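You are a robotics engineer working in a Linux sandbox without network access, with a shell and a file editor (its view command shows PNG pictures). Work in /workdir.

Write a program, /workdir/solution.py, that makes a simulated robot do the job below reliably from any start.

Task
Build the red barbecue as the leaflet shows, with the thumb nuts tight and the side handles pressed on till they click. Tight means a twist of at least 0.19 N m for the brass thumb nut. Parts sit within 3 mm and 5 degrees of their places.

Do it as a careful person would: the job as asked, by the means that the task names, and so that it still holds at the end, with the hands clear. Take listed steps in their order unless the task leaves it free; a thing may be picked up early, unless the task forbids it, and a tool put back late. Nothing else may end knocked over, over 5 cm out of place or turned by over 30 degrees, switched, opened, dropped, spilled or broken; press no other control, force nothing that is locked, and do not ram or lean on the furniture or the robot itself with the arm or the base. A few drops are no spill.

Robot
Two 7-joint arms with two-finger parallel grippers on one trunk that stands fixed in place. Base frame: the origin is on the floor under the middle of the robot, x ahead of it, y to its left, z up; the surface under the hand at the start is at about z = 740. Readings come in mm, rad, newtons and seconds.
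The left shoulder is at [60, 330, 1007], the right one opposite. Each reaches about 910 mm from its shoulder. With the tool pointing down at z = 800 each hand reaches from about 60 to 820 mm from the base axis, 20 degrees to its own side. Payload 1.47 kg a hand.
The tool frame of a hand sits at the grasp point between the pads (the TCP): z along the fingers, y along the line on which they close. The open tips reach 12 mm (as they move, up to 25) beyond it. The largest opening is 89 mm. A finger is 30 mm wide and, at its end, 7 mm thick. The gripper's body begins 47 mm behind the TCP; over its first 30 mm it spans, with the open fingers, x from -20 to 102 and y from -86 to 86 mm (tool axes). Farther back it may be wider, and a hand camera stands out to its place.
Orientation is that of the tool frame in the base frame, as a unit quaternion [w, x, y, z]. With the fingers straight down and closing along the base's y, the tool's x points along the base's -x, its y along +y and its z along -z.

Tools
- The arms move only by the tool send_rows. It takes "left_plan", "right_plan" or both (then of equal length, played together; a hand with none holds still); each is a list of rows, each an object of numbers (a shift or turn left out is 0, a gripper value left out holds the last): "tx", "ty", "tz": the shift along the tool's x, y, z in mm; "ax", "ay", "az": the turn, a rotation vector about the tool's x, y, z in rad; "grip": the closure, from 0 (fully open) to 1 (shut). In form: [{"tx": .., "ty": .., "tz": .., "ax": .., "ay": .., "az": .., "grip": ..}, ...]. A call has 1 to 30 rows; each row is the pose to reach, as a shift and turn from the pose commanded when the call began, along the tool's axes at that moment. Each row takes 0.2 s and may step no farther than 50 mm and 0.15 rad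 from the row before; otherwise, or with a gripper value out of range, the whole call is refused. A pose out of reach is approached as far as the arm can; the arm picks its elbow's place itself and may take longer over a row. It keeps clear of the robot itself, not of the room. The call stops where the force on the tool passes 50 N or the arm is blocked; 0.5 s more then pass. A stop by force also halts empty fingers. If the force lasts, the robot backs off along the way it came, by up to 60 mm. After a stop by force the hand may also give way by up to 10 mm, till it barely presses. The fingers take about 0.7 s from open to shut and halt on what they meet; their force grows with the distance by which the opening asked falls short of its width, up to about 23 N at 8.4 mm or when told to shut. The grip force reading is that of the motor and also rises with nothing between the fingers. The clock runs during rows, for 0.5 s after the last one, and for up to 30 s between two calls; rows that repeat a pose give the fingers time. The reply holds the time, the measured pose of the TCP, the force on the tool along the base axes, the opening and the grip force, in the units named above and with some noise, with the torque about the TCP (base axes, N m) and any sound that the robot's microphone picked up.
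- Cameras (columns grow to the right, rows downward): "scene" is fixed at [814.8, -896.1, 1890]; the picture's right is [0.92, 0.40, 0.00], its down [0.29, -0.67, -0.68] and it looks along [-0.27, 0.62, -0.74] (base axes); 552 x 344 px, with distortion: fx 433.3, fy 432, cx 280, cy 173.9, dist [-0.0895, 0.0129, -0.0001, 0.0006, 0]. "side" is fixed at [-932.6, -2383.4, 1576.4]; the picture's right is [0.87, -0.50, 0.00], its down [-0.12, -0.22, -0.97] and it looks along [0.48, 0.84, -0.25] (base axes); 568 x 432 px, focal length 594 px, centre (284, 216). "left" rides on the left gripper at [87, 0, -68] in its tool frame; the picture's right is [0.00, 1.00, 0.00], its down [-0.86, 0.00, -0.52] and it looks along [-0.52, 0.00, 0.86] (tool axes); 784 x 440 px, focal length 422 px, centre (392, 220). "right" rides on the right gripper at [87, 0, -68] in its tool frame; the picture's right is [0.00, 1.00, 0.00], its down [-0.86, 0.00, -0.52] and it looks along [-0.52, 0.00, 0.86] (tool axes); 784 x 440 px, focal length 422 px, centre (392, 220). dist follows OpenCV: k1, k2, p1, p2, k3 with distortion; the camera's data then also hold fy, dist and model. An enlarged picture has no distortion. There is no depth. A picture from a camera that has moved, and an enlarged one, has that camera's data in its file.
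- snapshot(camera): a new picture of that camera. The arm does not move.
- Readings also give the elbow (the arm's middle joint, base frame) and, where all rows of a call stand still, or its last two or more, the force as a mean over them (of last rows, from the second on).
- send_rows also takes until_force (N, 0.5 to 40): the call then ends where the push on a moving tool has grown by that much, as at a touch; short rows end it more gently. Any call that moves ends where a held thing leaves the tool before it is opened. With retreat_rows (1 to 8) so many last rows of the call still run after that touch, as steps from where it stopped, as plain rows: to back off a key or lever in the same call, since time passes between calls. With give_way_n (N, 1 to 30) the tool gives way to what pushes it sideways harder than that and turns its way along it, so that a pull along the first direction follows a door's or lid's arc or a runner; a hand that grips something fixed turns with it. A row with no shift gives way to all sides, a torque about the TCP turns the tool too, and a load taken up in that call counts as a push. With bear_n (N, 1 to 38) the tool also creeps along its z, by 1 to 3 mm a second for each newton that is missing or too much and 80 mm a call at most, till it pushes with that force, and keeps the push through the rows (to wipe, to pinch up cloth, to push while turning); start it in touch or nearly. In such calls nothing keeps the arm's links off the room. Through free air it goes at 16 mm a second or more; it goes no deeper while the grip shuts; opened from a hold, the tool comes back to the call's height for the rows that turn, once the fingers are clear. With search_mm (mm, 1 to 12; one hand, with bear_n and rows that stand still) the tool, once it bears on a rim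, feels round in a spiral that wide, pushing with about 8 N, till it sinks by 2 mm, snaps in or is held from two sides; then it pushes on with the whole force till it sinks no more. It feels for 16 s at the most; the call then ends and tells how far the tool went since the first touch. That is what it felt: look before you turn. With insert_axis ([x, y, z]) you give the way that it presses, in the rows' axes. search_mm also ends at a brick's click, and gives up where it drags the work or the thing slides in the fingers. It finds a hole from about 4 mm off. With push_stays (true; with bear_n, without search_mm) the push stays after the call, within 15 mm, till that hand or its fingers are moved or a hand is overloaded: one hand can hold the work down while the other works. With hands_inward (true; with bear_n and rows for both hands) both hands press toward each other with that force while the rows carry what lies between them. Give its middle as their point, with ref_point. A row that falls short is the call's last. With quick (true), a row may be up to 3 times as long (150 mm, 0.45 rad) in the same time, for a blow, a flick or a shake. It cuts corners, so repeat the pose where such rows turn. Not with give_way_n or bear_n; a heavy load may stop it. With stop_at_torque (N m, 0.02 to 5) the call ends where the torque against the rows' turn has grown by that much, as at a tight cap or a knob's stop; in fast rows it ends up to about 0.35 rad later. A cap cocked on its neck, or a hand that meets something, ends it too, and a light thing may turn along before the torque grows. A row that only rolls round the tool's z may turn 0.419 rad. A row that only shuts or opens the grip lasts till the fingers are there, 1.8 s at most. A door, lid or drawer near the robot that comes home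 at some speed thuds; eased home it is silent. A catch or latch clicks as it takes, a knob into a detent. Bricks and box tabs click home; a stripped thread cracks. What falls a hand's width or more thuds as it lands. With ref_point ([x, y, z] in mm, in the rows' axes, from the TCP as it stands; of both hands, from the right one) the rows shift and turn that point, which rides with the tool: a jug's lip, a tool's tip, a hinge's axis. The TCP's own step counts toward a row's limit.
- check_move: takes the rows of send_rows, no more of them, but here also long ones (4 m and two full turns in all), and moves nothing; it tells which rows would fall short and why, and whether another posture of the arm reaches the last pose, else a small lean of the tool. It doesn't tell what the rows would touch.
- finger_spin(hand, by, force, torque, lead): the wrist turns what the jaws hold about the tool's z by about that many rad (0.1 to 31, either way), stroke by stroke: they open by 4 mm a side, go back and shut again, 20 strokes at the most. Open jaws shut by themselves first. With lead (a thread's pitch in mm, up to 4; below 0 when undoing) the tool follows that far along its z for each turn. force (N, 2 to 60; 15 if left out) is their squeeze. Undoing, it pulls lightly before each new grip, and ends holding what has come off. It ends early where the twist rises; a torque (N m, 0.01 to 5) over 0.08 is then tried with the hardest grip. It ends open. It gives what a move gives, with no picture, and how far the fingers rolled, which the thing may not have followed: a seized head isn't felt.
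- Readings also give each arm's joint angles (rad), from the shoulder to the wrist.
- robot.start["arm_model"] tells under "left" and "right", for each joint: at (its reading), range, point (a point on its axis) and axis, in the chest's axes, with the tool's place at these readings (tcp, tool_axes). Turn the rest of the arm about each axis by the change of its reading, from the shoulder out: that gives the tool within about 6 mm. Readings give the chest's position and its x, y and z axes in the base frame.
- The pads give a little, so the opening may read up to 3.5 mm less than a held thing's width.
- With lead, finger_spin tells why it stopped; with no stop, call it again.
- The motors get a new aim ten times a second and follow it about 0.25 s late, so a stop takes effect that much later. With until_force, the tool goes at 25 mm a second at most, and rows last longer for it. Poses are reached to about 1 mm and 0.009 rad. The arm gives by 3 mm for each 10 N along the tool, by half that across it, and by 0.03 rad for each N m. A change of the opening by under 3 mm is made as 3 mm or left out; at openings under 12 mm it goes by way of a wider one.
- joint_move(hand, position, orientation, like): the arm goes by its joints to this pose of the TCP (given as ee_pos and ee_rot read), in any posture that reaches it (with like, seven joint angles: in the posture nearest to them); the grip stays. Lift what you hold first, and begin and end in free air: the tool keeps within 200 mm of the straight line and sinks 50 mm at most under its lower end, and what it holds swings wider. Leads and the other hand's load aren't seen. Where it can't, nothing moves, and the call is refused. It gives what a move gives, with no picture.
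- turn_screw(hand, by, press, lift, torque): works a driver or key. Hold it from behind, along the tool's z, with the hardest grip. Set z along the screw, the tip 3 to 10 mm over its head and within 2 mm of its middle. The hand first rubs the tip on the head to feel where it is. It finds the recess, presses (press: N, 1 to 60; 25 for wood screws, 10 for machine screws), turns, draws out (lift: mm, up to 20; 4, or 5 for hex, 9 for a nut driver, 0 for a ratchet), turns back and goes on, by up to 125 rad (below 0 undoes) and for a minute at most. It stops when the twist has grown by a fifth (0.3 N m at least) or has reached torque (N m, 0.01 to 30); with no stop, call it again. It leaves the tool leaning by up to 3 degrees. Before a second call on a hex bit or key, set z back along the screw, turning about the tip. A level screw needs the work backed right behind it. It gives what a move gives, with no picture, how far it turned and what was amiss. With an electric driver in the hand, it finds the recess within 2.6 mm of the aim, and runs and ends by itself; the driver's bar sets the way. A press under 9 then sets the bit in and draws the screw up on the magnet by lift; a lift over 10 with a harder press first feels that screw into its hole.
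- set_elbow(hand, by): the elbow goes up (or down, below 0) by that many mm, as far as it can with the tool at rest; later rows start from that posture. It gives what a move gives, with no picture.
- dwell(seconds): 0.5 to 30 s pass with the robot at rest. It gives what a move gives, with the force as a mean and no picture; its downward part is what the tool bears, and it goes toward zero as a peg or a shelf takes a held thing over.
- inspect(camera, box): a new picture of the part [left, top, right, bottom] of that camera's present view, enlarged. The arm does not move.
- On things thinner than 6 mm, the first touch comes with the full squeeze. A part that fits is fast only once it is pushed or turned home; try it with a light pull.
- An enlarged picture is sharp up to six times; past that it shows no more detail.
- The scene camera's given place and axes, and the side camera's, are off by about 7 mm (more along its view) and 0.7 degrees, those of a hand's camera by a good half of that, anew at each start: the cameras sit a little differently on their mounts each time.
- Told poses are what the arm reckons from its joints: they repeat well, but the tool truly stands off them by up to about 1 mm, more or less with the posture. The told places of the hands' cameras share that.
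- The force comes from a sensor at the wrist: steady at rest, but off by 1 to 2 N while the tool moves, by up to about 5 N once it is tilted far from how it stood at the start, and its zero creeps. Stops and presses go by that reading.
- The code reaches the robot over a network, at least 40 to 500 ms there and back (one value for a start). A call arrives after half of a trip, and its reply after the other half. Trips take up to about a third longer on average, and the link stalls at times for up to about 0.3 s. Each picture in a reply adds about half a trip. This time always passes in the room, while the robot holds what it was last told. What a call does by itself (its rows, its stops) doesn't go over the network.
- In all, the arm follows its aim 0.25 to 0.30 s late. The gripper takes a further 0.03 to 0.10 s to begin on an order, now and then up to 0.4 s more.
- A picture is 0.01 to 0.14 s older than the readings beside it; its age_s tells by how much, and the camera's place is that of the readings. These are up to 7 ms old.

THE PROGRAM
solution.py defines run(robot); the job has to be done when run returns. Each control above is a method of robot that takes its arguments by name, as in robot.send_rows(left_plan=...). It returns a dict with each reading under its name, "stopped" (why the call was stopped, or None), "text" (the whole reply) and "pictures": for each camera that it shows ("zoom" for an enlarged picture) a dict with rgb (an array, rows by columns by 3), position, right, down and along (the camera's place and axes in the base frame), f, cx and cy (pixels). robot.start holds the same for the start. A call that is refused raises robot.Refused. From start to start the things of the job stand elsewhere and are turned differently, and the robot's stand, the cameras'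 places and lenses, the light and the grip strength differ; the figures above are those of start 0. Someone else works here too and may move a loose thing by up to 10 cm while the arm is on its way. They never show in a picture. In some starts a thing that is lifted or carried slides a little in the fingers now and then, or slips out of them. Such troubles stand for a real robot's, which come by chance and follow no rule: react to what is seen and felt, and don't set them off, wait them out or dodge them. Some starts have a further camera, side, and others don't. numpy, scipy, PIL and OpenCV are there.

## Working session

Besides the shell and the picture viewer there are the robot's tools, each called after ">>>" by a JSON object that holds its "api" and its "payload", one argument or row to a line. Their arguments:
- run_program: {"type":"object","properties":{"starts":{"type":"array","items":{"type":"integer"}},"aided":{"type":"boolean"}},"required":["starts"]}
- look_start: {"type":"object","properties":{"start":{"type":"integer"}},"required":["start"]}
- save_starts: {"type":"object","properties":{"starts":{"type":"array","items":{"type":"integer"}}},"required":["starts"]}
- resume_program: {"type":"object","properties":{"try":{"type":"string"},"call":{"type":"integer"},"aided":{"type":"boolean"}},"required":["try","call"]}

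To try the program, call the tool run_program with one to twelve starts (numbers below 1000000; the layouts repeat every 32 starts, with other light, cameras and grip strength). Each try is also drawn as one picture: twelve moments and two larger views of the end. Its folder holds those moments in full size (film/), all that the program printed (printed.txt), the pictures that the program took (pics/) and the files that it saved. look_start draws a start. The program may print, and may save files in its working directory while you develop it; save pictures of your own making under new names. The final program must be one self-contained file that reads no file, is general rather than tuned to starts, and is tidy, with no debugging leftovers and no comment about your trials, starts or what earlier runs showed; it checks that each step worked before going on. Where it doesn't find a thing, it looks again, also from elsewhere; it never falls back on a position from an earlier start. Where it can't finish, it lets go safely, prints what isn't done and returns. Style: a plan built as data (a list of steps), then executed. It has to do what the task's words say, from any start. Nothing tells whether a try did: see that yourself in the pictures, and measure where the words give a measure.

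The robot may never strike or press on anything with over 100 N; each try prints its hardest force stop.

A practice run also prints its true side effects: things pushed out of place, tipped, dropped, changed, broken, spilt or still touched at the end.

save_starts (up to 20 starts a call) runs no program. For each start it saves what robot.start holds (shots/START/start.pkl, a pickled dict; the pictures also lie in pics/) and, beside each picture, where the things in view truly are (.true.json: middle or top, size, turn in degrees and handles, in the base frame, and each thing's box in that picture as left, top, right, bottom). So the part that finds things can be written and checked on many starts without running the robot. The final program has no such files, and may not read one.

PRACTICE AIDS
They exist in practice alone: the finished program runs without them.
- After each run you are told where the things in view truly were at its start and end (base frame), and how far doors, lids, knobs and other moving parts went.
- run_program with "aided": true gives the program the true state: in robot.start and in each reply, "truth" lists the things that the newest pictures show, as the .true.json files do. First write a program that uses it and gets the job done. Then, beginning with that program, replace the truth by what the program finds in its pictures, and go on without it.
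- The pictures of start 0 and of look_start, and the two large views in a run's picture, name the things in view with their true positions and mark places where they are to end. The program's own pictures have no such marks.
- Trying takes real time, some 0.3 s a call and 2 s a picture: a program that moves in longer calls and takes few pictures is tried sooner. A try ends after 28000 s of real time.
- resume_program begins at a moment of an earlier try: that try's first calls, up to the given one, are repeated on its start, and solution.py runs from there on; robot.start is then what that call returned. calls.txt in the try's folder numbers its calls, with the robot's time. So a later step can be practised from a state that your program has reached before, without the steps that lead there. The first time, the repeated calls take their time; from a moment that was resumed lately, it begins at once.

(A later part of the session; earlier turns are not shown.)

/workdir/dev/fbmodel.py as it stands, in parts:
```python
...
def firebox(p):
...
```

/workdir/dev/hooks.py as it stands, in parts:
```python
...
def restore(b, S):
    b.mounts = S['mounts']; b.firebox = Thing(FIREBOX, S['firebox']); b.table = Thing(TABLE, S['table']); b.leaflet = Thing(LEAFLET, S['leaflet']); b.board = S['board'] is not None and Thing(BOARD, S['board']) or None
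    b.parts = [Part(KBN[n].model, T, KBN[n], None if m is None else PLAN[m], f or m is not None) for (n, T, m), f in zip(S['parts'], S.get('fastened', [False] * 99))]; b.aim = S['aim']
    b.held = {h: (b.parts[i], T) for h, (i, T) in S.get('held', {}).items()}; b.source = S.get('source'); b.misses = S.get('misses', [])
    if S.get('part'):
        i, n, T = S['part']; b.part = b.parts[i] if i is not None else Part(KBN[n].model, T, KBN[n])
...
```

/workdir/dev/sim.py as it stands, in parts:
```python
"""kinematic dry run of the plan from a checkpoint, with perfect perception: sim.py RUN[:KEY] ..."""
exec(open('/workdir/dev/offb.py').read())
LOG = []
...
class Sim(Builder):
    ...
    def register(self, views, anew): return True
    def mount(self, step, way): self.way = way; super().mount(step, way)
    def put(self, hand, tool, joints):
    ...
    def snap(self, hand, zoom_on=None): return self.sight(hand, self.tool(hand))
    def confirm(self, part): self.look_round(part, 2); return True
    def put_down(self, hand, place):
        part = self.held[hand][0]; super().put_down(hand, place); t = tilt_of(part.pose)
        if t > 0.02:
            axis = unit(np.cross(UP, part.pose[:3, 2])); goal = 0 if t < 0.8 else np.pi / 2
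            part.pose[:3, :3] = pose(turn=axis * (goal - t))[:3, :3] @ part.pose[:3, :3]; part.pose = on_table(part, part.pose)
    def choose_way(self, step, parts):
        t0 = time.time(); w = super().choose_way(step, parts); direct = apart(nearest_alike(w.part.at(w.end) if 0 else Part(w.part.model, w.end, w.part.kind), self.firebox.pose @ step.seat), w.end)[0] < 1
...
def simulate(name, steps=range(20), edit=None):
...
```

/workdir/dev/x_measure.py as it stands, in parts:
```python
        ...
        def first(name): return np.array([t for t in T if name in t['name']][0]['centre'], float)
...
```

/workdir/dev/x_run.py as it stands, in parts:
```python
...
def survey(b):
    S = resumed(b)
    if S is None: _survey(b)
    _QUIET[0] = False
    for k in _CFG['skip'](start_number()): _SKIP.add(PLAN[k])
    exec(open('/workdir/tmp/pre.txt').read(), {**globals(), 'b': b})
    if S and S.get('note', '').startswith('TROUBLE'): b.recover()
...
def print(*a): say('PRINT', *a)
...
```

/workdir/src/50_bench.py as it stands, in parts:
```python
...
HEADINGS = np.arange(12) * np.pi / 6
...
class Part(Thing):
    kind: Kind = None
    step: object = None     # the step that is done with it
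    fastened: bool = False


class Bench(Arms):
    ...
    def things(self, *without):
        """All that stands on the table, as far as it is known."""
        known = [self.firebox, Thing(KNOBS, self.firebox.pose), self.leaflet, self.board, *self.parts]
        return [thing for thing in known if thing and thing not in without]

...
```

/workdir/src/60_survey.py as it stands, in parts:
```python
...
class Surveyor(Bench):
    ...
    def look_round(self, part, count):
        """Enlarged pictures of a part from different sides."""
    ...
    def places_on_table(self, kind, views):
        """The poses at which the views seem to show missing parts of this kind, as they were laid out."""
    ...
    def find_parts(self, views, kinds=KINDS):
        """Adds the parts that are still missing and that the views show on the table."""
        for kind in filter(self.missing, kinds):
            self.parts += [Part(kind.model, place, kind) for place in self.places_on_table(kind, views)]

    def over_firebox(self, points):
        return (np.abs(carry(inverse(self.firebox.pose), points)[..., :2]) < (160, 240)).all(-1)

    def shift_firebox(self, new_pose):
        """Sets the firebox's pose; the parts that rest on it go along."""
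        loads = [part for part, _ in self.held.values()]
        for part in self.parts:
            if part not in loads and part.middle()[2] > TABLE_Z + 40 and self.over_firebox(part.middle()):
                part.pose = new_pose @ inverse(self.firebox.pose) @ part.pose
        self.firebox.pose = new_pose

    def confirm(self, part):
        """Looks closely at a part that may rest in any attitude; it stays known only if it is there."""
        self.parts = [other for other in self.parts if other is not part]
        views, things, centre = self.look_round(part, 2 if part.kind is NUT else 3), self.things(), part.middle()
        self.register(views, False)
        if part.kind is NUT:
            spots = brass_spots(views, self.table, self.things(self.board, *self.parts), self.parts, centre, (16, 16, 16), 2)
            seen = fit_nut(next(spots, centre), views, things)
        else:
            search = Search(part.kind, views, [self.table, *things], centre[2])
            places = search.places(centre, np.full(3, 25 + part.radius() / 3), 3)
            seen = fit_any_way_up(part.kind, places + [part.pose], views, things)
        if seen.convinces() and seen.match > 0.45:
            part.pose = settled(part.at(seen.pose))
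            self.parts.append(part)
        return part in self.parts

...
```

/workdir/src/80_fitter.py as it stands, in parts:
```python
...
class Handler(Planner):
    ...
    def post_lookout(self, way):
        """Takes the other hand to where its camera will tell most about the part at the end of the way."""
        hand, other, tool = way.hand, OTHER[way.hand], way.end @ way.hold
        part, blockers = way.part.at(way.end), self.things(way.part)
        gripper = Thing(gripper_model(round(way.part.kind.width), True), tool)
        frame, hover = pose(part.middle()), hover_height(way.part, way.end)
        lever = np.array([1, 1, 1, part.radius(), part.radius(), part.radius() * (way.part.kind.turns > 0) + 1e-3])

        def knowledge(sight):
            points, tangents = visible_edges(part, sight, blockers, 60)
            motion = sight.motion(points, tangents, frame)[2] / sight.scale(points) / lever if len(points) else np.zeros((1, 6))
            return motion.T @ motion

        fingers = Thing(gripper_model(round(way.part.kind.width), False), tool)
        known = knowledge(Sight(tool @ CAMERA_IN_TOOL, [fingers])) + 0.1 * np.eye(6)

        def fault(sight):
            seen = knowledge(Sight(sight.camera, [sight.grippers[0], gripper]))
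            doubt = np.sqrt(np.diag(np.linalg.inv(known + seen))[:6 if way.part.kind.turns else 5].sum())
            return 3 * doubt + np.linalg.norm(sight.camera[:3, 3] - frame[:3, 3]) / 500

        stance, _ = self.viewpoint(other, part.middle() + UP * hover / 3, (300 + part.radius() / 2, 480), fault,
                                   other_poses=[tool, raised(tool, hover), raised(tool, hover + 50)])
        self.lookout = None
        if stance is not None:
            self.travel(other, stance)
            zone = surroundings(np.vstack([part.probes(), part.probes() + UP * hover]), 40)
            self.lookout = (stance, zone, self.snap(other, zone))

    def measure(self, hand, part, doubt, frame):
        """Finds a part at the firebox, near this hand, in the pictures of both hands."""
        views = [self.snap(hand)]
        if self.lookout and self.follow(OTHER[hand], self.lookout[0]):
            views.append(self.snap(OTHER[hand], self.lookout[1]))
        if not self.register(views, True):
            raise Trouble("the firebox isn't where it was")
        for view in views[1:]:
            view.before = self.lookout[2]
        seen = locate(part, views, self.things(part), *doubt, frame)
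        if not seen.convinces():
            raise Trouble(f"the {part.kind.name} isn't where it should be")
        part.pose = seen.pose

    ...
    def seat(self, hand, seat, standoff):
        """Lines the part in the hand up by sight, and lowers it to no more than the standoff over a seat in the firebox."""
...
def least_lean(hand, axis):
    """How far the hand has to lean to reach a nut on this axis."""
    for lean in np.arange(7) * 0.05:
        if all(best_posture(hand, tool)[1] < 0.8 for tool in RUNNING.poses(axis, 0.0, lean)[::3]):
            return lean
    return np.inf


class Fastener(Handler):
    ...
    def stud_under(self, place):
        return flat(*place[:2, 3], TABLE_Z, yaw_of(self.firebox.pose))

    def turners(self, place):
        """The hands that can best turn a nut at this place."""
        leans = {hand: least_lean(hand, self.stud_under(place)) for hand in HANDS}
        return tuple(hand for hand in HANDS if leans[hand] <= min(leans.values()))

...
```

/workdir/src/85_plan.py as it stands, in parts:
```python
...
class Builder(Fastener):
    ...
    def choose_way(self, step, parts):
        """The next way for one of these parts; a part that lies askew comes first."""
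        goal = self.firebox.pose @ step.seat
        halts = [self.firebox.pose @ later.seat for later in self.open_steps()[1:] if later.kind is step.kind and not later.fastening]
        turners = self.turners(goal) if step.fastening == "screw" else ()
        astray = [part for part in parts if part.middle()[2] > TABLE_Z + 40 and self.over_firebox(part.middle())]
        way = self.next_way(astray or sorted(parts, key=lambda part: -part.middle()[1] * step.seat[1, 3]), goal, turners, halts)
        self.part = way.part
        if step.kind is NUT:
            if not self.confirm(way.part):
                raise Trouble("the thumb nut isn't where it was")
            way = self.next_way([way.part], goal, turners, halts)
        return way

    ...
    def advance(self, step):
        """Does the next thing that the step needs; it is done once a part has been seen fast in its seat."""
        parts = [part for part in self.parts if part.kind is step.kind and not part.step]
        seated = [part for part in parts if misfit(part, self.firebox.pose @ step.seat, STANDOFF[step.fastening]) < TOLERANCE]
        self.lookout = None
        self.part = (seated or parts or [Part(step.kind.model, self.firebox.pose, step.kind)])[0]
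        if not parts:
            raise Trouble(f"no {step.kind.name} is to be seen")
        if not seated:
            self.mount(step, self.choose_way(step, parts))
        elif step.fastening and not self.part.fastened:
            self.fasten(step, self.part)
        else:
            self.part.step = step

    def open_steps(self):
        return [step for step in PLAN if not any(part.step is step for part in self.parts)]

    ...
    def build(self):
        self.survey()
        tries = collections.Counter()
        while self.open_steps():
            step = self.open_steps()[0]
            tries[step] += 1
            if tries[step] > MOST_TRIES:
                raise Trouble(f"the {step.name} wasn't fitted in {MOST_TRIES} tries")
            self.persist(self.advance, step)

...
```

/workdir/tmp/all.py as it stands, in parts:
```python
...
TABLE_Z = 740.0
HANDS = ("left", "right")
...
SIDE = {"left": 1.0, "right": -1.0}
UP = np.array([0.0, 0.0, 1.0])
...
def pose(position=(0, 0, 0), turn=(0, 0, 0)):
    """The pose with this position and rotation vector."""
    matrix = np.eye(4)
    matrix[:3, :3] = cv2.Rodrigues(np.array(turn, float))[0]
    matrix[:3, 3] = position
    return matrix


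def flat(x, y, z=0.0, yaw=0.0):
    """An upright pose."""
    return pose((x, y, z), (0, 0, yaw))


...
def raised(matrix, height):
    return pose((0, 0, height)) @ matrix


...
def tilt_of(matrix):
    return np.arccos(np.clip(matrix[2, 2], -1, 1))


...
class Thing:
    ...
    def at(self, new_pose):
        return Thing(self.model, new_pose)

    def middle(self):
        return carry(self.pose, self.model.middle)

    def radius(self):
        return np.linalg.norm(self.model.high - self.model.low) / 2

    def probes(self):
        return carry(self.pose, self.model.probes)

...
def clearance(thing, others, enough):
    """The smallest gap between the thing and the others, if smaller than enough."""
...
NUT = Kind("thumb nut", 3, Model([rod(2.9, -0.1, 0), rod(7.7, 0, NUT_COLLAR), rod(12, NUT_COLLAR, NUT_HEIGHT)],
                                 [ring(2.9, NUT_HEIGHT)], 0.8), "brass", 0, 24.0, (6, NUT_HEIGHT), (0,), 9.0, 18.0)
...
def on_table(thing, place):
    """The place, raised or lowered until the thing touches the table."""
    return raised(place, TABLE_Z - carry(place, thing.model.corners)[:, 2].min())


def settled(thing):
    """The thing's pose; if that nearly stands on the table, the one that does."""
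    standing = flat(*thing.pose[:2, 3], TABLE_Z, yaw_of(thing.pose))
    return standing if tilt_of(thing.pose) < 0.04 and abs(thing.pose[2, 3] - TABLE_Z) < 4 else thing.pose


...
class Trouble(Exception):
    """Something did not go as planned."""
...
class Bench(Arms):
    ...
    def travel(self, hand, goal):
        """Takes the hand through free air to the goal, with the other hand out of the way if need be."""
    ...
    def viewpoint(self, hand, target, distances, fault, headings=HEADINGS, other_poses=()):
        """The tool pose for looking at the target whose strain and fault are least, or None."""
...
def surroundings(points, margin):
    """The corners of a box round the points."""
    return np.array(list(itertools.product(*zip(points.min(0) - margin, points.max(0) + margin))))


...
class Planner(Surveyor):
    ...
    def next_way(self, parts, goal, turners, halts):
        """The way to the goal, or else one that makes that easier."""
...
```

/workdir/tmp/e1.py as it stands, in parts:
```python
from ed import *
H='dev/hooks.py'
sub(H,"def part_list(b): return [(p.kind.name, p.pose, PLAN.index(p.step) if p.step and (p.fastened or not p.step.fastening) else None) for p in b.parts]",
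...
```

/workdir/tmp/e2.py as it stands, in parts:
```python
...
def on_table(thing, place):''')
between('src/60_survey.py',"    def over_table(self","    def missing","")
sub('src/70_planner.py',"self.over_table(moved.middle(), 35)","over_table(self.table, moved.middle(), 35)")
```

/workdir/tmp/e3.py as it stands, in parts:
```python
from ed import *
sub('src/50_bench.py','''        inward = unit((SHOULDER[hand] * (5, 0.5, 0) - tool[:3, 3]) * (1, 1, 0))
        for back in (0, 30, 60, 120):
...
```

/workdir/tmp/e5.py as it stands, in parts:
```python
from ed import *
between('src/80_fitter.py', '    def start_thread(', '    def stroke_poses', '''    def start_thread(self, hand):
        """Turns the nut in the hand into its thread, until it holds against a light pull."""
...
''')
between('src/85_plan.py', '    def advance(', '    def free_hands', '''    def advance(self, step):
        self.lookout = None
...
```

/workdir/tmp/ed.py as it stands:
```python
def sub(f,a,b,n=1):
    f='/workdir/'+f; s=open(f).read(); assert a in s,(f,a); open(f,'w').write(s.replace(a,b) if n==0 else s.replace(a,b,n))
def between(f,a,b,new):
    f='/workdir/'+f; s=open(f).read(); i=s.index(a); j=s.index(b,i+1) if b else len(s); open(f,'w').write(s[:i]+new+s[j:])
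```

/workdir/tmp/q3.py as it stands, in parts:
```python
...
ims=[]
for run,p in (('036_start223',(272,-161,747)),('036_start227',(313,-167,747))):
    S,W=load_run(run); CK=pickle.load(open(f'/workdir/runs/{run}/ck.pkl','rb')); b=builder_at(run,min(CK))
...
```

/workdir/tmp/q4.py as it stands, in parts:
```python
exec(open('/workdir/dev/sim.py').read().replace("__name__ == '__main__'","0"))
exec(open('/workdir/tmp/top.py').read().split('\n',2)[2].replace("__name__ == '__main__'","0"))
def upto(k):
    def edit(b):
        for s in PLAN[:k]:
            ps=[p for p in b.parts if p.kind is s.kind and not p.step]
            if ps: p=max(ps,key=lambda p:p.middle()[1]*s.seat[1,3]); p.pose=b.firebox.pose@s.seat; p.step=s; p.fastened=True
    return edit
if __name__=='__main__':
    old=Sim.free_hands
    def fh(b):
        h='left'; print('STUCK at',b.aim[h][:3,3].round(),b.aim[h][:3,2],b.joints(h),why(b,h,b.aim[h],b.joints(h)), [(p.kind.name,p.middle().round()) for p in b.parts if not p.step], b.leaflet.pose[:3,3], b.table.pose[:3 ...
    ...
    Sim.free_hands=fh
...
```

View /workdir/tmp/a.png

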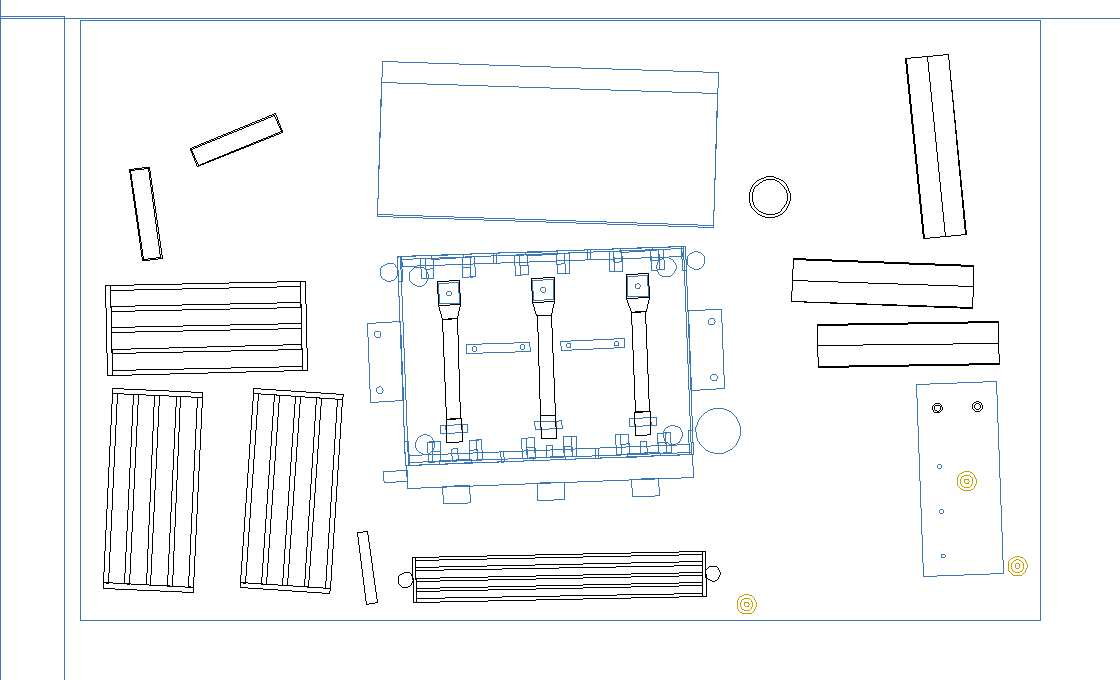

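```bash
cd /workdir/tmp && cat > e4.py <<'EOF'
from ed import *
sub('src/50_bench.py','''    step: object = None     # the step that is done with it
    fastened: bool = False
''','''    step: object = None     # the step that is done with it
    fastened: bool = False
    rough: bool = False     # whether it has yet to be seen which way up it rests
''')
sub('src/60_survey.py',"Part(kind.model, place, kind) for place in self.places_on_table(kind, views)]","Part(kind.model, place, kind, rough=kind is NUT) for place in self.places_on_table(kind, views)]")
sub('src/60_survey.py',"            part.pose = settled(part.at(seen.pose))\n            self.parts.append(part)","            part.pose, part.rough = settled(part.at(seen.pose)), False\n            self.parts.append(part)")
sub('src/80_fitter.py',"        part.pose = on_table(part, part.pose)\n","        part.pose, part.rough = on_table(part, part.pose), tilt_of(part.pose) > 0.1\n")
sub('src/80_fitter.py','''        leans = {hand: least_lean(hand, self.stud_under(place)) for hand in HANDS}
''','''        leans = {hand: [least_lean(hand, raised(self.stud_under(place), rise)) for rise in (0, 60)] for hand in HANDS}
''')
between('src/85_plan.py','''        """The next way for one of these parts''',"    def mount(",'''        """The next way for one of these parts; one that has fallen into the firebox comes first."""
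        for self.part in parts:
            if self.part.rough and not self.confirm(self.part):
                raise Trouble(f"the {step.kind.name} isn't where it was")
        goal = self.firebox.pose @ step.seat
        halts = [self.firebox.pose @ later.seat for later in self.open_steps()[1:]
                 if later.kind is step.kind and not later.fastening]
        fallen = [part for part in parts if self.in_firebox(part)]
        way = self.next_way(fallen or sorted(parts, key=lambda part: -part.middle()[1] * step.seat[1, 3]), goal,
                            self.turners(goal) if step.fastening == "screw" else (), halts)
        self.part = way.part
        return way

''')
sub('src/60_survey.py','''            if part not in loads and part.middle()[2] > TABLE_Z + 40 and self.over_firebox(part.middle()):''','''            if part not in loads and self.in_firebox(part):''')
sub('src/60_survey.py','''    def shift_firebox(''','''    def in_firebox(self, part):
        return part.middle()[2] > TABLE_Z + 40 and self.over_firebox(part.middle())

    def shift_firebox(''')
sub('dev/sim.py',"def confirm(self, part): self.look_round(part, 2); return True","def confirm(self, part):\n        self.look_round(part, 2); part.rough = False\n        if tilt_of(part.pose) < 0.01:\n            z = TABLE_Z\n            while clearance(part.at(flat(*part.pose[:2, 3], z)), self.things(part), 1) < -2: z += 7\n            part.pose = flat(*part.pose[:2, 3], z)\n        return True")
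sub('dev/offb.py',"    b.source = S","    for p in b.parts: p.rough = p.kind is NUT and not p.step and not b.in_firebox(p)\n    b.source = S")
sub('dev/hooks.py',"    if S.get('part'):","    for p in b.parts: p.rough = p.kind is NUT and not p.step and not b.in_firebox(p)\n    if S.get('part'):")
EOF
python3 e4.py; cd ..; cat > tmp/q5.py <<'EOF'
exec(open('/workdir/tmp/q4.py').read().replace("__name__=='__main__'","0"))
old=Sim.viewpoint
def vp(b,hand,target,distances,fault,headings=HEADINGS,other_poses=()):
    r=old(b,hand,target,distances,fault,headings,other_poses)
    if other_poses:
        for d in (220,260,300,350,400,480): 
            t,c=old(b,hand,target,(d,),fault,headings,other_poses); print(d,target.round(),t is not None and t[:3,3].round(),c)
    return r
Sim.viewpoint=vp
simulate('036_start220',[19],upto(19))
simulate('036_start221',[19],upto(19))
EOF
python3 tmp/q5.py | cut -c1-200
```

```text
220 [621. 165. 943.] False inf
260 [621. 165. 943.] False inf
300 [621. 165. 943.] False inf
350 [621. 165. 943.] False inf
400 [621. 165. 943.] False inf
480 [621. 165. 943.] False inf
036_start220 1s clock 34 
    19: l1.9/-0.6 NO LOOKOUT
220 [682.  94. 943.] False inf
260 [682.  94. 943.] False inf
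300 [682.  94. 943.] [ 543.   13. 1081.] 6.4804425505265675
350 [682.  94. 943.] [ 539.   11. 1144.] 5.546809494716661
400 [682.  94. 943.] [ 505.   -8. 1175.] 5.710720916319824
480 [682.  94. 943.] [ 451.  -40. 1225.] 5.744036575900616
036_start221 6s clock 60 
    19: *l0.3/0.0 drag [-30.  -0.] l0.4/-0.2
```

```bash
cd /workdir/tmp && cat > e5.py <<'EOF'
from ed import *
between('src/80_fitter.py',"        stance, _ = self.viewpoint(other,","    def measure(self",'''        self.lookout = None
        for aside in (0, 120 * SIDE[other]):
            stance, _ = self.viewpoint(other, part.middle() + (0, aside, hover / 3), (300 + part.radius() / 2, 480), fault,
                                       other_poses=[tool, raised(tool, hover), raised(tool, hover + 50)])
            if stance is not None:
                self.travel(other, stance)
                zone = surroundings(np.vstack([part.probes(), part.probes() + UP * hover]), 40)
                self.lookout = (stance, zone, self.snap(other, zone))
                return

''')
sub('src/85_plan.py','''        self.survey()
        tries''','''        try:
            self.survey()
        except Trouble as trouble:
            print(f"Looking round again, because {trouble}.")
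            self.survey()
        tries''')
EOF
python3 e5.py; cd ..; cat > tmp/q5.py <<'EOF'
exec(open('/workdir/tmp/q4.py').read().replace("__name__=='__main__'","0"))
simulate('036_start220',[19],upto(19))
simulate('036_start227',[3,4,5],upto(3))
EOF
(python3 tmp/q5.py | cut -c1-200 ) & python3 dev/sim.py 036_start219 | cut -c1-200; wait; ./build.sh dev/x_run.py
```

```text
036_start220 2s clock 48 
036_start227 18s clock 253 
    4: *r2.0/0.0 via [ 367. -171.  740.] l1.0/-0.0
036_start219 51s clock 883 
    3: *r2.1/0.0 via [ 339. -222.  740.] l0.7/-0.0
    5: *r3.1/-0.6 via [ 388. -271.  740.] r0.4/0.0
```

>>> {"api": "run_program", "payload": {
  "starts": [230,239,245,250,251,252,253,254,255,256],
  "aided": true
}}

```text
start 230: the program ran to its end; ended at 2186 s after 967 calls; force stops 0; side effects: none; picture: runs/037_start230/film.png
truly, at the start (base frame, mm): red firebox middle [554.0, 75.0, 796.0], turned -91.0 degrees; short burner tube middle [328.0, -214.0, 749.0], turned -88.0 degrees; short heat tent middle [540.0, -390.0, 750.0], turned -1.0 degrees; narrow iron grate middle [337.0, 403.0, 746.0], turned -89.0 degrees; short burner tube middle [321.0, -271.0, 749.0], turned -86.0 degrees; short heat tent middle [615.0, -361.0, 750.0], turned 0.0 degrees; narrow iron grate middle [380.0, 538.0, 746.0], turned -90.0 degrees; short burner tube middle [333.0, -328.0, 749.0], turned -90.0 degrees; short heat tent middle [809.0, -413.0, 750.0], turned 140.0 degrees; narrow iron grate middle [592.0, 473.0, 746.0], turned 7.0 degrees; flame channel middle [291.0, 314.0, 747.0], turned -6.0 degrees; rack post middle [448.0, -396.0, 806.0], turned -87.0 degrees; flame channel middle [280.0, -164.0, 747.0], turned -5.0 degrees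; rack post middle [451.0, -446.0, 806.0], turned -87.0 degrees; warming rack middle [282.0, 76.0, 748.0], turned -95.0 degrees; grease cup middle [749.0, -167.0, 761.0], turned -73.0 degrees
truly, at the end (base frame, mm): red firebox middle [554.0, 75.0, 796.0], turned -91.0 degrees; short burner tube middle [566.0, 201.0, 804.0], turned -91.0 degrees; short heat tent middle [569.0, 84.0, 830.0], turned 89.0 degrees; narrow iron grate middle [568.0, -35.0, 851.0], turned -91.0 degrees; short burner tube middle [564.0, 83.0, 804.0], turned -91.0 degrees; short heat tent middle [570.0, 202.0, 830.0], turned -91.0 degrees; narrow iron grate middle [570.0, 202.0, 851.0], turned -91.0 degrees; short burner tube middle [564.0, -34.0, 804.0], turned -91.0 degrees; short heat tent middle [568.0, -34.0, 830.0], turned 89.0 degrees; narrow iron grate middle [569.0, 84.0, 851.0], turned -91.0 degrees; flame channel middle [582.0, 143.0, 805.0], turned -91.0 degrees; rack post middle [683.0, 275.0, 876.0], turned -33.0 degrees; flame channel middle [580.0, 26.0, 805.0], turned 90.0 degrees; rack post middle [679.0, -109.0, 876.0], turned -44.0 degrees; warming rack middle [681.0, 83.0, 931.0], turned 89.0 degrees; grease cup middle [465.0, -127.0, 807.0], turned -164.0 degrees

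start 239: the program ran to its end; ended at 1997 s after 899 calls; force stops 0; side effects: none; picture: runs/037_start239/film.png
truly, at the start (base frame, mm): red firebox middle [530.0, 78.0, 796.0], turned -87.0 degrees; short burner tube middle [314.0, -219.0, 749.0], turned -87.0 degrees; short heat tent middle [523.0, -340.0, 750.0], turned 0.0 degrees; narrow iron grate middle [362.0, 410.0, 746.0], turned -86.0 degrees; short burner tube middle [361.0, -283.0, 749.0], turned -94.0 degrees; short heat tent middle [615.0, -387.0, 750.0], turned 0.0 degrees; narrow iron grate middle [349.0, 549.0, 746.0], turned -91.0 degrees; short burner tube middle [340.0, -336.0, 749.0], turned -89.0 degrees; short heat tent middle [781.0, -445.0, 750.0], turned -104.0 degrees; narrow iron grate middle [578.0, 494.0, 746.0], turned -3.0 degrees; flame channel middle [276.0, 315.0, 747.0], turned 8.0 degrees; rack post middle [439.0, -407.0, 806.0], turned -90.0 degrees; flame channel middle [302.0, -158.0, 747.0], turned -4.0 degrees; rack post middle [439.0, -457.0, 806.0], turned -90.0 degrees; warming rack middle [300.0, 85.0, 748.0], turned -90.0 degrees; grease cup middle [780.0, -236.0, 761.0], turned -85.0 degrees
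truly, at the end (base frame, mm): red firebox middle [530.0, 78.0, 796.0], turned -87.0 degrees; short burner tube middle [534.0, 205.0, 804.0], turned -87.0 degrees; short heat tent middle [538.0, 206.0, 830.0], turned 93.0 degrees; narrow iron grate middle [551.0, -30.0, 851.0], turned -87.0 degrees; short burner tube middle [539.0, 87.0, 804.0], turned -87.0 degrees; short heat tent middle [545.0, 88.0, 830.0], turned 93.0 degrees; narrow iron grate middle [539.0, 205.0, 851.0], turned -87.0 degrees; short burner tube middle [546.0, -31.0, 804.0], turned -87.0 degrees; short heat tent middle [551.0, -30.0, 830.0], turned -87.0 degrees; narrow iron grate middle [544.0, 88.0, 851.0], turned -87.0 degrees; flame channel middle [553.0, 147.0, 805.0], turned 93.0 degrees; rack post middle [646.0, 285.0, 876.0], turned -27.0 degrees; flame channel middle [560.0, 30.0, 805.0], turned 93.0 degrees; rack post middle [666.0, -98.0, 876.0], turned -57.0 degrees; warming rack middle [656.0, 93.0, 931.0], turned -87.0 degrees; grease cup middle [453.0, -130.0, 807.0], turned -139.0 degrees

start 245: the program ran to its end; ended at 2295 s after 820 calls; force stops 0; side effects: none; picture: runs/037_start245/film.png
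truly, at the start (base frame, mm): red firebox middle [604.0, 65.0, 796.0], turned -90.0 degrees; short burner tube middle [428.0, -206.0, 749.0], turned -84.0 degrees; short heat tent middle [625.0, -387.0, 750.0], turned 0.0 degrees; narrow iron grate middle [446.0, 414.0, 746.0], turned -83.0 degrees; short burner tube middle [458.0, -272.0, 749.0], turned -93.0 degrees; short heat tent middle [735.0, -375.0, 750.0], turned 2.0 degrees; narrow iron grate middle [451.0, 569.0, 746.0], turned -90.0 degrees; short burner tube middle [429.0, -331.0, 749.0], turned -89.0 degrees; short heat tent middle [917.0, -259.0, 750.0], turned -138.0 degrees; narrow iron grate middle [713.0, 448.0, 746.0], turned 7.0 degrees; flame channel middle [390.0, 275.0, 747.0], turned -91.0 degrees; rack post middle [532.0, -404.0, 806.0], turned -92.0 degrees; flame channel middle [402.0, 34.0, 747.0], turned -76.0 degrees; rack post middle [531.0, -454.0, 806.0], turned -92.0 degrees; warming rack middle [333.0, 107.0, 748.0], turned -90.0 degrees; grease cup middle [736.0, -204.0, 761.0], turned -109.0 degrees
truly, at the end (base frame, mm): red firebox middle [604.0, 65.0, 796.0], turned -90.0 degrees; short burner tube middle [616.0, 191.0, 804.0], turned -90.0 degrees; short heat tent middle [625.0, -387.0, 750.0], turned 0.0 degrees; narrow iron grate middle [446.0, 414.0, 746.0], turned -83.0 degrees; short burner tube middle [616.0, 74.0, 804.0], turned -90.0 degrees; short heat tent middle [735.0, -375.0, 750.0], turned 2.0 degrees; narrow iron grate middle [451.0, 569.0, 746.0], turned -90.0 degrees; short burner tube middle [616.0, -43.0, 805.0], turned -90.0 degrees; short heat tent middle [917.0, -259.0, 750.0], turned -138.0 degrees; narrow iron grate middle [713.0, 448.0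, 746.0], turned 7.0 degrees; flame channel middle [390.0, 275.0, 747.0], turned -91.0 degrees; rack post middle [532.0, -404.0, 806.0], turned -92.0 degrees; flame channel middle [402.0, 34.0, 747.0], turned -76.0 degrees; rack post middle [531.0, -454.0, 806.0], turned -92.0 degrees; warming rack middle [333.0, 107.0, 748.0], turned -90.0 degrees; grease cup middle [736.0, -204.0, 761.0], turned -109.0 degrees

start 250: the program ran to its end; ended at 1739 s after 759 calls; force stops 0; side effects: none; picture: runs/037_start250/film.png
truly, at the start (base frame, mm): red firebox middle [584.0, -11.0, 796.0], turned -91.0 degrees; short burner tube middle [482.0, -323.0, 749.0], turned -94.0 degrees; short heat tent middle [590.0, -475.0, 750.0], turned 6.0 degrees; narrow iron grate middle [390.0, 315.0, 746.0], turned -93.0 degrees; short burner tube middle [432.0, -386.0, 749.0], turned -89.0 degrees; short heat tent middle [678.0, -457.0, 750.0], turned 180.0 degrees; narrow iron grate middle [392.0, 470.0, 746.0], turned -93.0 degrees; short burner tube middle [397.0, -438.0, 749.0], turned -90.0 degrees; short heat tent middle [753.0, -445.0, 750.0], turned 0.0 degrees; narrow iron grate middle [616.0, 393.0, 746.0], turned -3.0 degrees; flame channel middle [372.0, 216.0, 747.0], turned -5.0 degrees; rack post middle [489.0, -507.0, 806.0], turned -90.0 degrees; flame channel middle [307.0, -258.0, 747.0], turned -15.0 degrees; rack post middle [489.0, -557.0, 806.0], turned -90.0 degrees; warming rack middle [338.0, -19.0, 748.0], turned -76.0 degrees; grease cup middle [907.0, -375.0, 761.0], turned -55.0 degrees
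truly, at the end (base frame, mm): red firebox middle [584.0, -11.0, 796.0], turned -91.0 degrees; short burner tube middle [597.0, 115.0, 804.0], turned -91.0 degrees; short heat tent middle [599.0, -3.0, 830.0], turned 89.0 degrees; narrow iron grate middle [598.0, -121.0, 851.0], turned 89.0 degrees; short burner tube middle [594.0, -3.0, 804.0], turned -91.0 degrees; short heat tent middle [598.0, -121.0, 830.0], turned -91.0 degrees; narrow iron grate middle [602.0, 115.0, 851.0], turned -91.0 degrees; short burner tube middle [593.0, -121.0, 804.0], turned -91.0 degrees; short heat tent middle [601.0, 116.0, 830.0], turned 89.0 degrees; narrow iron grate middle [599.0, -3.0, 851.0], turned -91.0 degrees; flame channel middle [613.0, 55.0, 805.0], turned 89.0 degrees; rack post middle [715.0, 187.0, 876.0], turned 99.0 degrees; flame channel middle [611.0, -62.0, 805.0], turned 89.0 degrees; rack post middle [708.0, -197.0, 876.0], turned -51.0 degrees; warming rack middle [712.0, -5.0, 931.0], turned 89.0 degrees; grease cup middle [494.0, -212.0, 807.0], turned 4.0 degrees

start 251: the program ran to its end; ended at 1905 s after 736 calls; force stops 0; side effects: none; picture: runs/037_start251/film.png
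truly, at the start (base frame, mm): red firebox middle [509.0, 18.0, 796.0], turned -87.0 degrees; short burner tube middle [373.0, -256.0, 749.0], turned 89.0 degrees; short heat tent middle [537.0, -421.0, 750.0], turned 2.0 degrees; narrow iron grate middle [341.0, 362.0, 746.0], turned -94.0 degrees; short burner tube middle [348.0, -327.0, 749.0], turned -83.0 degrees; short heat tent middle [615.0, -411.0, 750.0], turned 0.0 degrees; narrow iron grate middle [367.0, 513.0, 746.0], turned -89.0 degrees; short burner tube middle [340.0, -386.0, 749.0], turned -89.0 degrees; short heat tent middle [760.0, -456.0, 750.0], turned -139.0 degrees; narrow iron grate middle [590.0, 412.0, 746.0], turned 2.0 degrees; flame channel middle [281.0, 240.0, 747.0], turned 162.0 degrees; rack post middle [439.0, -464.0, 806.0], turned -94.0 degrees; flame channel middle [321.0, -140.0, 747.0], turned -84.0 degrees; rack post middle [436.0, -514.0, 806.0], turned -94.0 degrees; warming rack middle [262.0, -17.0, 748.0], turned -89.0 degrees; grease cup middle [753.0, -299.0, 761.0], turned -116.0 degrees
truly, at the end (base frame, mm): red firebox middle [510.0, 18.0, 796.0], turned -87.0 degrees; short burner tube middle [512.0, 145.0, 804.0], turned -87.0 degrees; short heat tent middle [525.0, 29.0, 830.0], turned 93.0 degrees; narrow iron grate middle [532.0, -91.0, 851.0], turned -87.0 degrees; short burner tube middle [526.0, -90.0, 804.0], turned -87.0 degrees; short heat tent middle [517.0, 146.0, 830.0], turned 93.0 degrees; narrow iron grate middle [518.0, 146.0, 851.0], turned -86.0 degrees; short burner tube middle [519.0, 28.0, 804.0], turned -87.0 degrees; short heat tent middle [531.0, -89.0, 830.0], turned -87.0 degrees; narrow iron grate middle [525.0, 27.0,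 851.0], turned -87.0 degrees; flame channel middle [533.0, 87.0, 805.0], turned -87.0 degrees; rack post middle [625.0, 226.0, 876.0], turned 47.0 degrees; flame channel middle [540.0, -30.0, 805.0], turned 93.0 degrees; rack post middle [647.0, -157.0, 876.0], turned -73.0 degrees; warming rack middle [636.0, 35.0, 931.0], turned -87.0 degrees; grease cup middle [435.0, -189.0, 807.0], turned -98.0 degrees

start 252: the program ran to its end; ended at 1796 s after 733 calls; force stops 0; side effects: none; picture: runs/037_start252/film.png
truly, at the start (base frame, mm): red firebox middle [494.0, 161.0, 796.0], turned -92.0 degrees; short burner tube middle [336.0, -120.0, 749.0], turned -84.0 degrees; short heat tent middle [544.0, -250.0, 750.0], turned 1.0 degrees; narrow iron grate middle [344.0, 546.0, 746.0], turned -90.0 degrees; short burner tube middle [348.0, -184.0, 749.0], turned -88.0 degrees; short heat tent middle [625.0, -215.0, 750.0], turned 2.0 degrees; narrow iron grate middle [361.0, 694.0, 746.0], turned 94.0 degrees; short burner tube middle [388.0, -241.0, 749.0], turned -88.0 degrees; short heat tent middle [771.0, -308.0, 750.0], turned 27.0 degrees; narrow iron grate middle [587.0, 572.0, 746.0], turned 3.0 degrees; flame channel middle [251.0, 431.0, 747.0], turned 27.0 degrees; rack post middle [439.0, -307.0, 806.0], turned -90.0 degrees; flame channel middle [266.0, -55.0, 747.0], turned 7.0 degrees; rack post middle [439.0, -357.0, 806.0], turned -90.0 degrees; warming rack middle [263.0, 181.0, 748.0], turned -95.0 degrees; grease cup middle [753.0, -143.0, 761.0], turned -61.0 degrees
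truly, at the end (base frame, mm): red firebox middle [494.0, 161.0, 796.0], turned -93.0 degrees; short burner tube middle [511.0, 286.0, 804.0], turned -93.0 degrees; short heat tent middle [504.0, 51.0, 830.0], turned -93.0 degrees; narrow iron grate middle [504.0, 51.0, 851.0], turned -92.0 degrees; short burner tube middle [505.0, 168.0, 804.0], turned -93.0 degrees; short heat tent middle [515.0, 286.0, 830.0], turned 88.0 degrees; narrow iron grate middle [510.0, 168.0, 851.0], turned 87.0 degrees; short burner tube middle [500.0, 50.0, 804.0], turned -93.0 degrees; short heat tent middle [510.0, 169.0, 830.0], turned 87.0 degrees; narrow iron grate middle [516.0, 287.0, 851.0], turned -92.0 degrees; flame channel middle [524.0, 227.0, 805.0], turned -93.0 degrees; rack post middle [630.0, 356.0, 876.0], turned -37.0 degrees; flame channel middle [518.0, 109.0, 805.0], turned 87.0 degrees; rack post middle [612.0, -28.0, 876.0], turned -78.0 degrees; warming rack middle [621.0, 164.0, 931.0], turned -93.0 degrees; grease cup middle [398.0, -38.0, 807.0], turned 12.0 degrees

start 253: the program ran to its end; ended at 1755 s after 721 calls; force stops 0; side effects: none; picture: runs/037_start253/film.png
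truly, at the start (base frame, mm): red firebox middle [556.0, 83.0, 796.0], turned -89.0 degrees; short burner tube middle [390.0, -200.0, 749.0], turned -82.0 degrees; short heat tent middle [587.0, -388.0, 750.0], turned 2.0 degrees; narrow iron grate middle [405.0, 402.0, 746.0], turned -93.0 degrees; short burner tube middle [390.0, -276.0, 749.0], turned -90.0 degrees; short heat tent middle [676.0, -326.0, 750.0], turned -2.0 degrees; narrow iron grate middle [391.0, 560.0, 746.0], turned -90.0 degrees; short burner tube middle [378.0, -338.0, 749.0], turned -90.0 degrees; short heat tent middle [751.0, -361.0, 750.0], turned -1.0 degrees; narrow iron grate middle [639.0, 480.0, 746.0], turned -167.0 degrees; flame channel middle [304.0, 307.0, 747.0], turned -6.0 degrees; rack post middle [503.0, -404.0, 806.0], turned -89.0 degrees; flame channel middle [248.0, -178.0, 747.0], turned 94.0 degrees; rack post middle [504.0, -454.0, 806.0], turned -89.0 degrees; warming rack middle [335.0, 75.0, 748.0], turned -87.0 degrees; grease cup middle [926.0, -200.0, 761.0], turned -71.0 degrees
truly, at the end (base frame, mm): red firebox middle [556.0, 83.0, 796.0], turned -90.0 degrees; short burner tube middle [565.0, 210.0, 804.0], turned -90.0 degrees; short heat tent middle [571.0, 92.0, 830.0], turned 91.0 degrees; narrow iron grate middle [571.0, -27.0, 851.0], turned -90.0 degrees; short burner tube middle [566.0, 92.0, 804.0], turned -90.0 degrees; short heat tent middle [570.0, 211.0, 830.0], turned -90.0 degrees; narrow iron grate middle [570.0, 91.0, 851.0], turned -90.0 degrees; short burner tube middle [566.0, -26.0, 804.0], turned -90.0 degrees; short heat tent middle [572.0, -26.0, 830.0], turned 90.0 degrees; narrow iron grate middle [570.0, 210.0, 851.0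], turned 90.0 degrees; flame channel middle [582.0, 150.0, 805.0], turned 90.0 degrees; rack post middle [681.0, 285.0, 876.0], turned -29.0 degrees; flame channel middle [583.0, 32.0, 805.0], turned 91.0 degrees; rack post middle [684.0, -99.0, 876.0], turned -15.0 degrees; warming rack middle [683.0, 93.0, 932.0], turned 91.0 degrees; grease cup middle [470.0, -121.0, 807.0], turned 19.0 degrees

start 254: the program ran to its end; ended at 1733 s after 669 calls; force stops 1, the hardest at 54 N; side effects: none; picture: runs/037_start254/film.png
truly, at the start (base frame, mm): red firebox middle [559.0, 92.0, 796.0], turned -92.0 degrees; short burner tube middle [366.0, -222.0, 749.0], turned -96.0 degrees; short heat tent middle [568.0, -304.0, 750.0], turned -3.0 degrees; narrow iron grate middle [400.0, 414.0, 746.0], turned -90.0 degrees; short burner tube middle [390.0, -276.0, 749.0], turned -90.0 degrees; short heat tent middle [669.0, -295.0, 750.0], turned -177.0 degrees; narrow iron grate middle [423.0, 552.0, 746.0], turned -86.0 degrees; short burner tube middle [357.0, -329.0, 749.0], turned -94.0 degrees; short heat tent middle [847.0, -380.0, 750.0], turned 115.0 degrees; narrow iron grate middle [629.0, 469.0, 746.0], turned 0.0 degrees; flame channel middle [334.0, 309.0, 747.0], turned -14.0 degrees; rack post middle [481.0, -414.0, 806.0], turned -92.0 degrees; flame channel middle [329.0, -164.0, 747.0], turned 0.0 degrees; rack post middle [480.0, -464.0, 806.0], turned -92.0 degrees; warming rack middle [336.0, 67.0, 748.0], turned -89.0 degrees; grease cup middle [885.0, -192.0, 761.0], turned 140.0 degrees
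truly, at the end (base frame, mm): red firebox middle [552.0, 81.0, 796.0], turned -93.0 degrees; short burner tube middle [569.0, 207.0, 804.0], turned -93.0 degrees; short heat tent middle [568.0, -304.0, 750.0], turned -3.0 degrees; narrow iron grate middle [400.0, 414.0, 746.0], turned -90.0 degrees; short burner tube middle [564.0, 89.0, 804.0], turned -93.0 degrees; short heat tent middle [669.0, -295.0, 750.0], turned -177.0 degrees; narrow iron grate middle [423.0, 552.0, 746.0], turned -86.0 degrees; short burner tube middle [558.0, -29.0, 805.0], turned -93.0 degrees; short heat tent middle [847.0, -380.0, 750.0], turned 115.0 degrees; narrow iron grate middle [629.0, 469.0, 746.0], turned 0.0 degrees; flame channel middle [334.0, 309.0, 747.0], turned -14.0 degrees; rack post middle [481.0, -414.0, 806.0], turned -92.0 degrees; flame channel middle [329.0, -164.0, 747.0], turned 0.0 degrees; rack post middle [480.0, -464.0, 806.0], turned -92.0 degrees; warming rack middle [336.0, 67.0, 748.0], turned -89.0 degrees; grease cup middle [885.0, -192.0, 761.0], turned 140.0 degrees

start 255: the program ran to its end; ended at 1513 s after 677 calls; force stops 0; side effects: none; picture: runs/037_start255/film.png
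truly, at the start (base frame, mm): red firebox middle [523.0, 81.0, 796.0], turned -83.0 degrees; short burner tube middle [305.0, -210.0, 749.0], turned -94.0 degrees; short heat tent middle [527.0, -333.0, 750.0], turned -2.0 degrees; narrow iron grate middle [380.0, 402.0, 746.0], turned -90.0 degrees; short burner tube middle [361.0, -288.0, 749.0], turned -92.0 degrees; short heat tent middle [609.0, -456.0, 750.0], turned 179.0 degrees; narrow iron grate middle [329.0, 570.0, 746.0], turned -95.0 degrees; short burner tube middle [351.0, -337.0, 749.0], turned -90.0 degrees; short heat tent middle [692.0, -333.0, 750.0], turned -4.0 degrees; narrow iron grate middle [598.0, 476.0, 746.0], turned 5.0 degrees; flame channel middle [316.0, 111.0, 747.0], turned -90.0 degrees; rack post middle [422.0, -402.0, 806.0], turned -90.0 degrees; flame channel middle [272.0, -161.0, 747.0], turned -2.0 degrees; rack post middle [423.0, -452.0, 806.0], turned -90.0 degrees; warming rack middle [238.0, 86.0, 748.0], turned -91.0 degrees; grease cup middle [777.0, -402.0, 761.0], turned -4.0 degrees
truly, at the end (base frame, mm): red firebox middle [523.0, 81.0, 796.0], turned -83.0 degrees; short burner tube middle [518.0, 208.0, 804.0], turned -84.0 degrees; short heat tent middle [537.0, 91.0, 830.0], turned -83.0 degrees; narrow iron grate middle [551.0, -26.0, 851.0], turned -83.0 degrees; short burner tube middle [547.0, -26.0, 804.0], turned -84.0 degrees; short heat tent middle [551.0, -26.0, 830.0], turned -84.0 degrees; narrow iron grate middle [537.0, 91.0, 851.0], turned -83.0 degrees; short burner tube middle [532.0, 91.0, 804.0], turned -84.0 degrees; short heat tent middle [524.0, 209.0, 830.0], turned -84.0 degrees; narrow iron grate middle [524.0, 208.0,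 851.0], turned -84.0 degrees; flame channel middle [556.0, 34.0, 805.0], turned -83.0 degrees; rack post middle [626.0, 295.0, 876.0], turned -24.0 degrees; flame channel middle [543.0, 151.0, 805.0], turned -84.0 degrees; rack post middle [670.0, -86.0, 876.0], turned -83.0 degrees; warming rack middle [647.0, 104.0, 932.0], turned -83.0 degrees; grease cup middle [460.0, -130.0, 807.0], turned 92.0 degrees

start 256: the program ran to its end; ended at 2327 s after 848 calls; force stops 0; side effects: none; picture: runs/037_start256/film.png
truly, at the start (base frame, mm): red firebox middle [494.0, 204.0, 796.0], turned -90.0 degrees; short burner tube middle [327.0, -67.0, 749.0], turned -91.0 degrees; short heat tent middle [527.0, -207.0, 750.0], turned 0.0 degrees; narrow iron grate middle [358.0, 558.0, 746.0], turned -86.0 degrees; short burner tube middle [329.0, -120.0, 749.0], turned -92.0 degrees; short heat tent middle [618.0, -199.0, 750.0], turned 0.0 degrees; narrow iron grate middle [338.0, 717.0, 746.0], turned -86.0 degrees; short burner tube middle [361.0, -190.0, 749.0], turned 88.0 degrees; short heat tent middle [704.0, -196.0, 750.0], turned -6.0 degrees; narrow iron grate middle [610.0, 660.0, 746.0], turned -3.0 degrees; flame channel middle [278.0, 450.0, 747.0], turned 16.0 degrees; rack post middle [451.0, -258.0, 806.0], turned -91.0 degrees; flame channel middle [285.0, -16.0, 747.0], turned 0.0 degrees; rack post middle [450.0, -308.0, 806.0], turned -91.0 degrees; warming rack middle [293.0, 214.0, 748.0], turned -92.0 degrees; grease cup middle [849.0, -149.0, 761.0], turned -1.0 degrees
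truly, at the end (base frame, mm): red firebox middle [494.0, 204.0, 796.0], turned -90.0 degrees; short burner tube middle [506.0, 331.0, 804.0], turned -91.0 degrees; short heat tent middle [509.0, 330.0, 830.0], turned 89.0 degrees; narrow iron grate middle [508.0, 94.0, 851.0], turned -90.0 degrees; short burner tube middle [505.0, 212.0, 804.0], turned -90.0 degrees; short heat tent middle [508.0, 95.0, 830.0], turned -90.0 degrees; narrow iron grate middle [511.0, 330.0, 851.0], turned -90.0 degrees; short burner tube middle [504.0, 95.0, 804.0], turned -91.0 degrees; short heat tent middle [509.0, 212.0, 830.0], turned -90.0 degrees; narrow iron grate middle [510.0, 212.0, 851.0], turned -90.0 degrees; flame channel middle [522.0, 271.0, 805.0], turned -90.0 degrees; rack post middle [622.0, 404.0, 876.0], turned -31.0 degrees; flame channel middle [520.0, 153.0, 805.0], turned 89.0 degrees; rack post middle [620.0, 20.0, 876.0], turned -91.0 degrees; warming rack middle [621.0, 212.0, 932.0], turned -90.0 degrees; grease cup middle [406.0, 2.0, 807.0], turned 89.0 degrees
```

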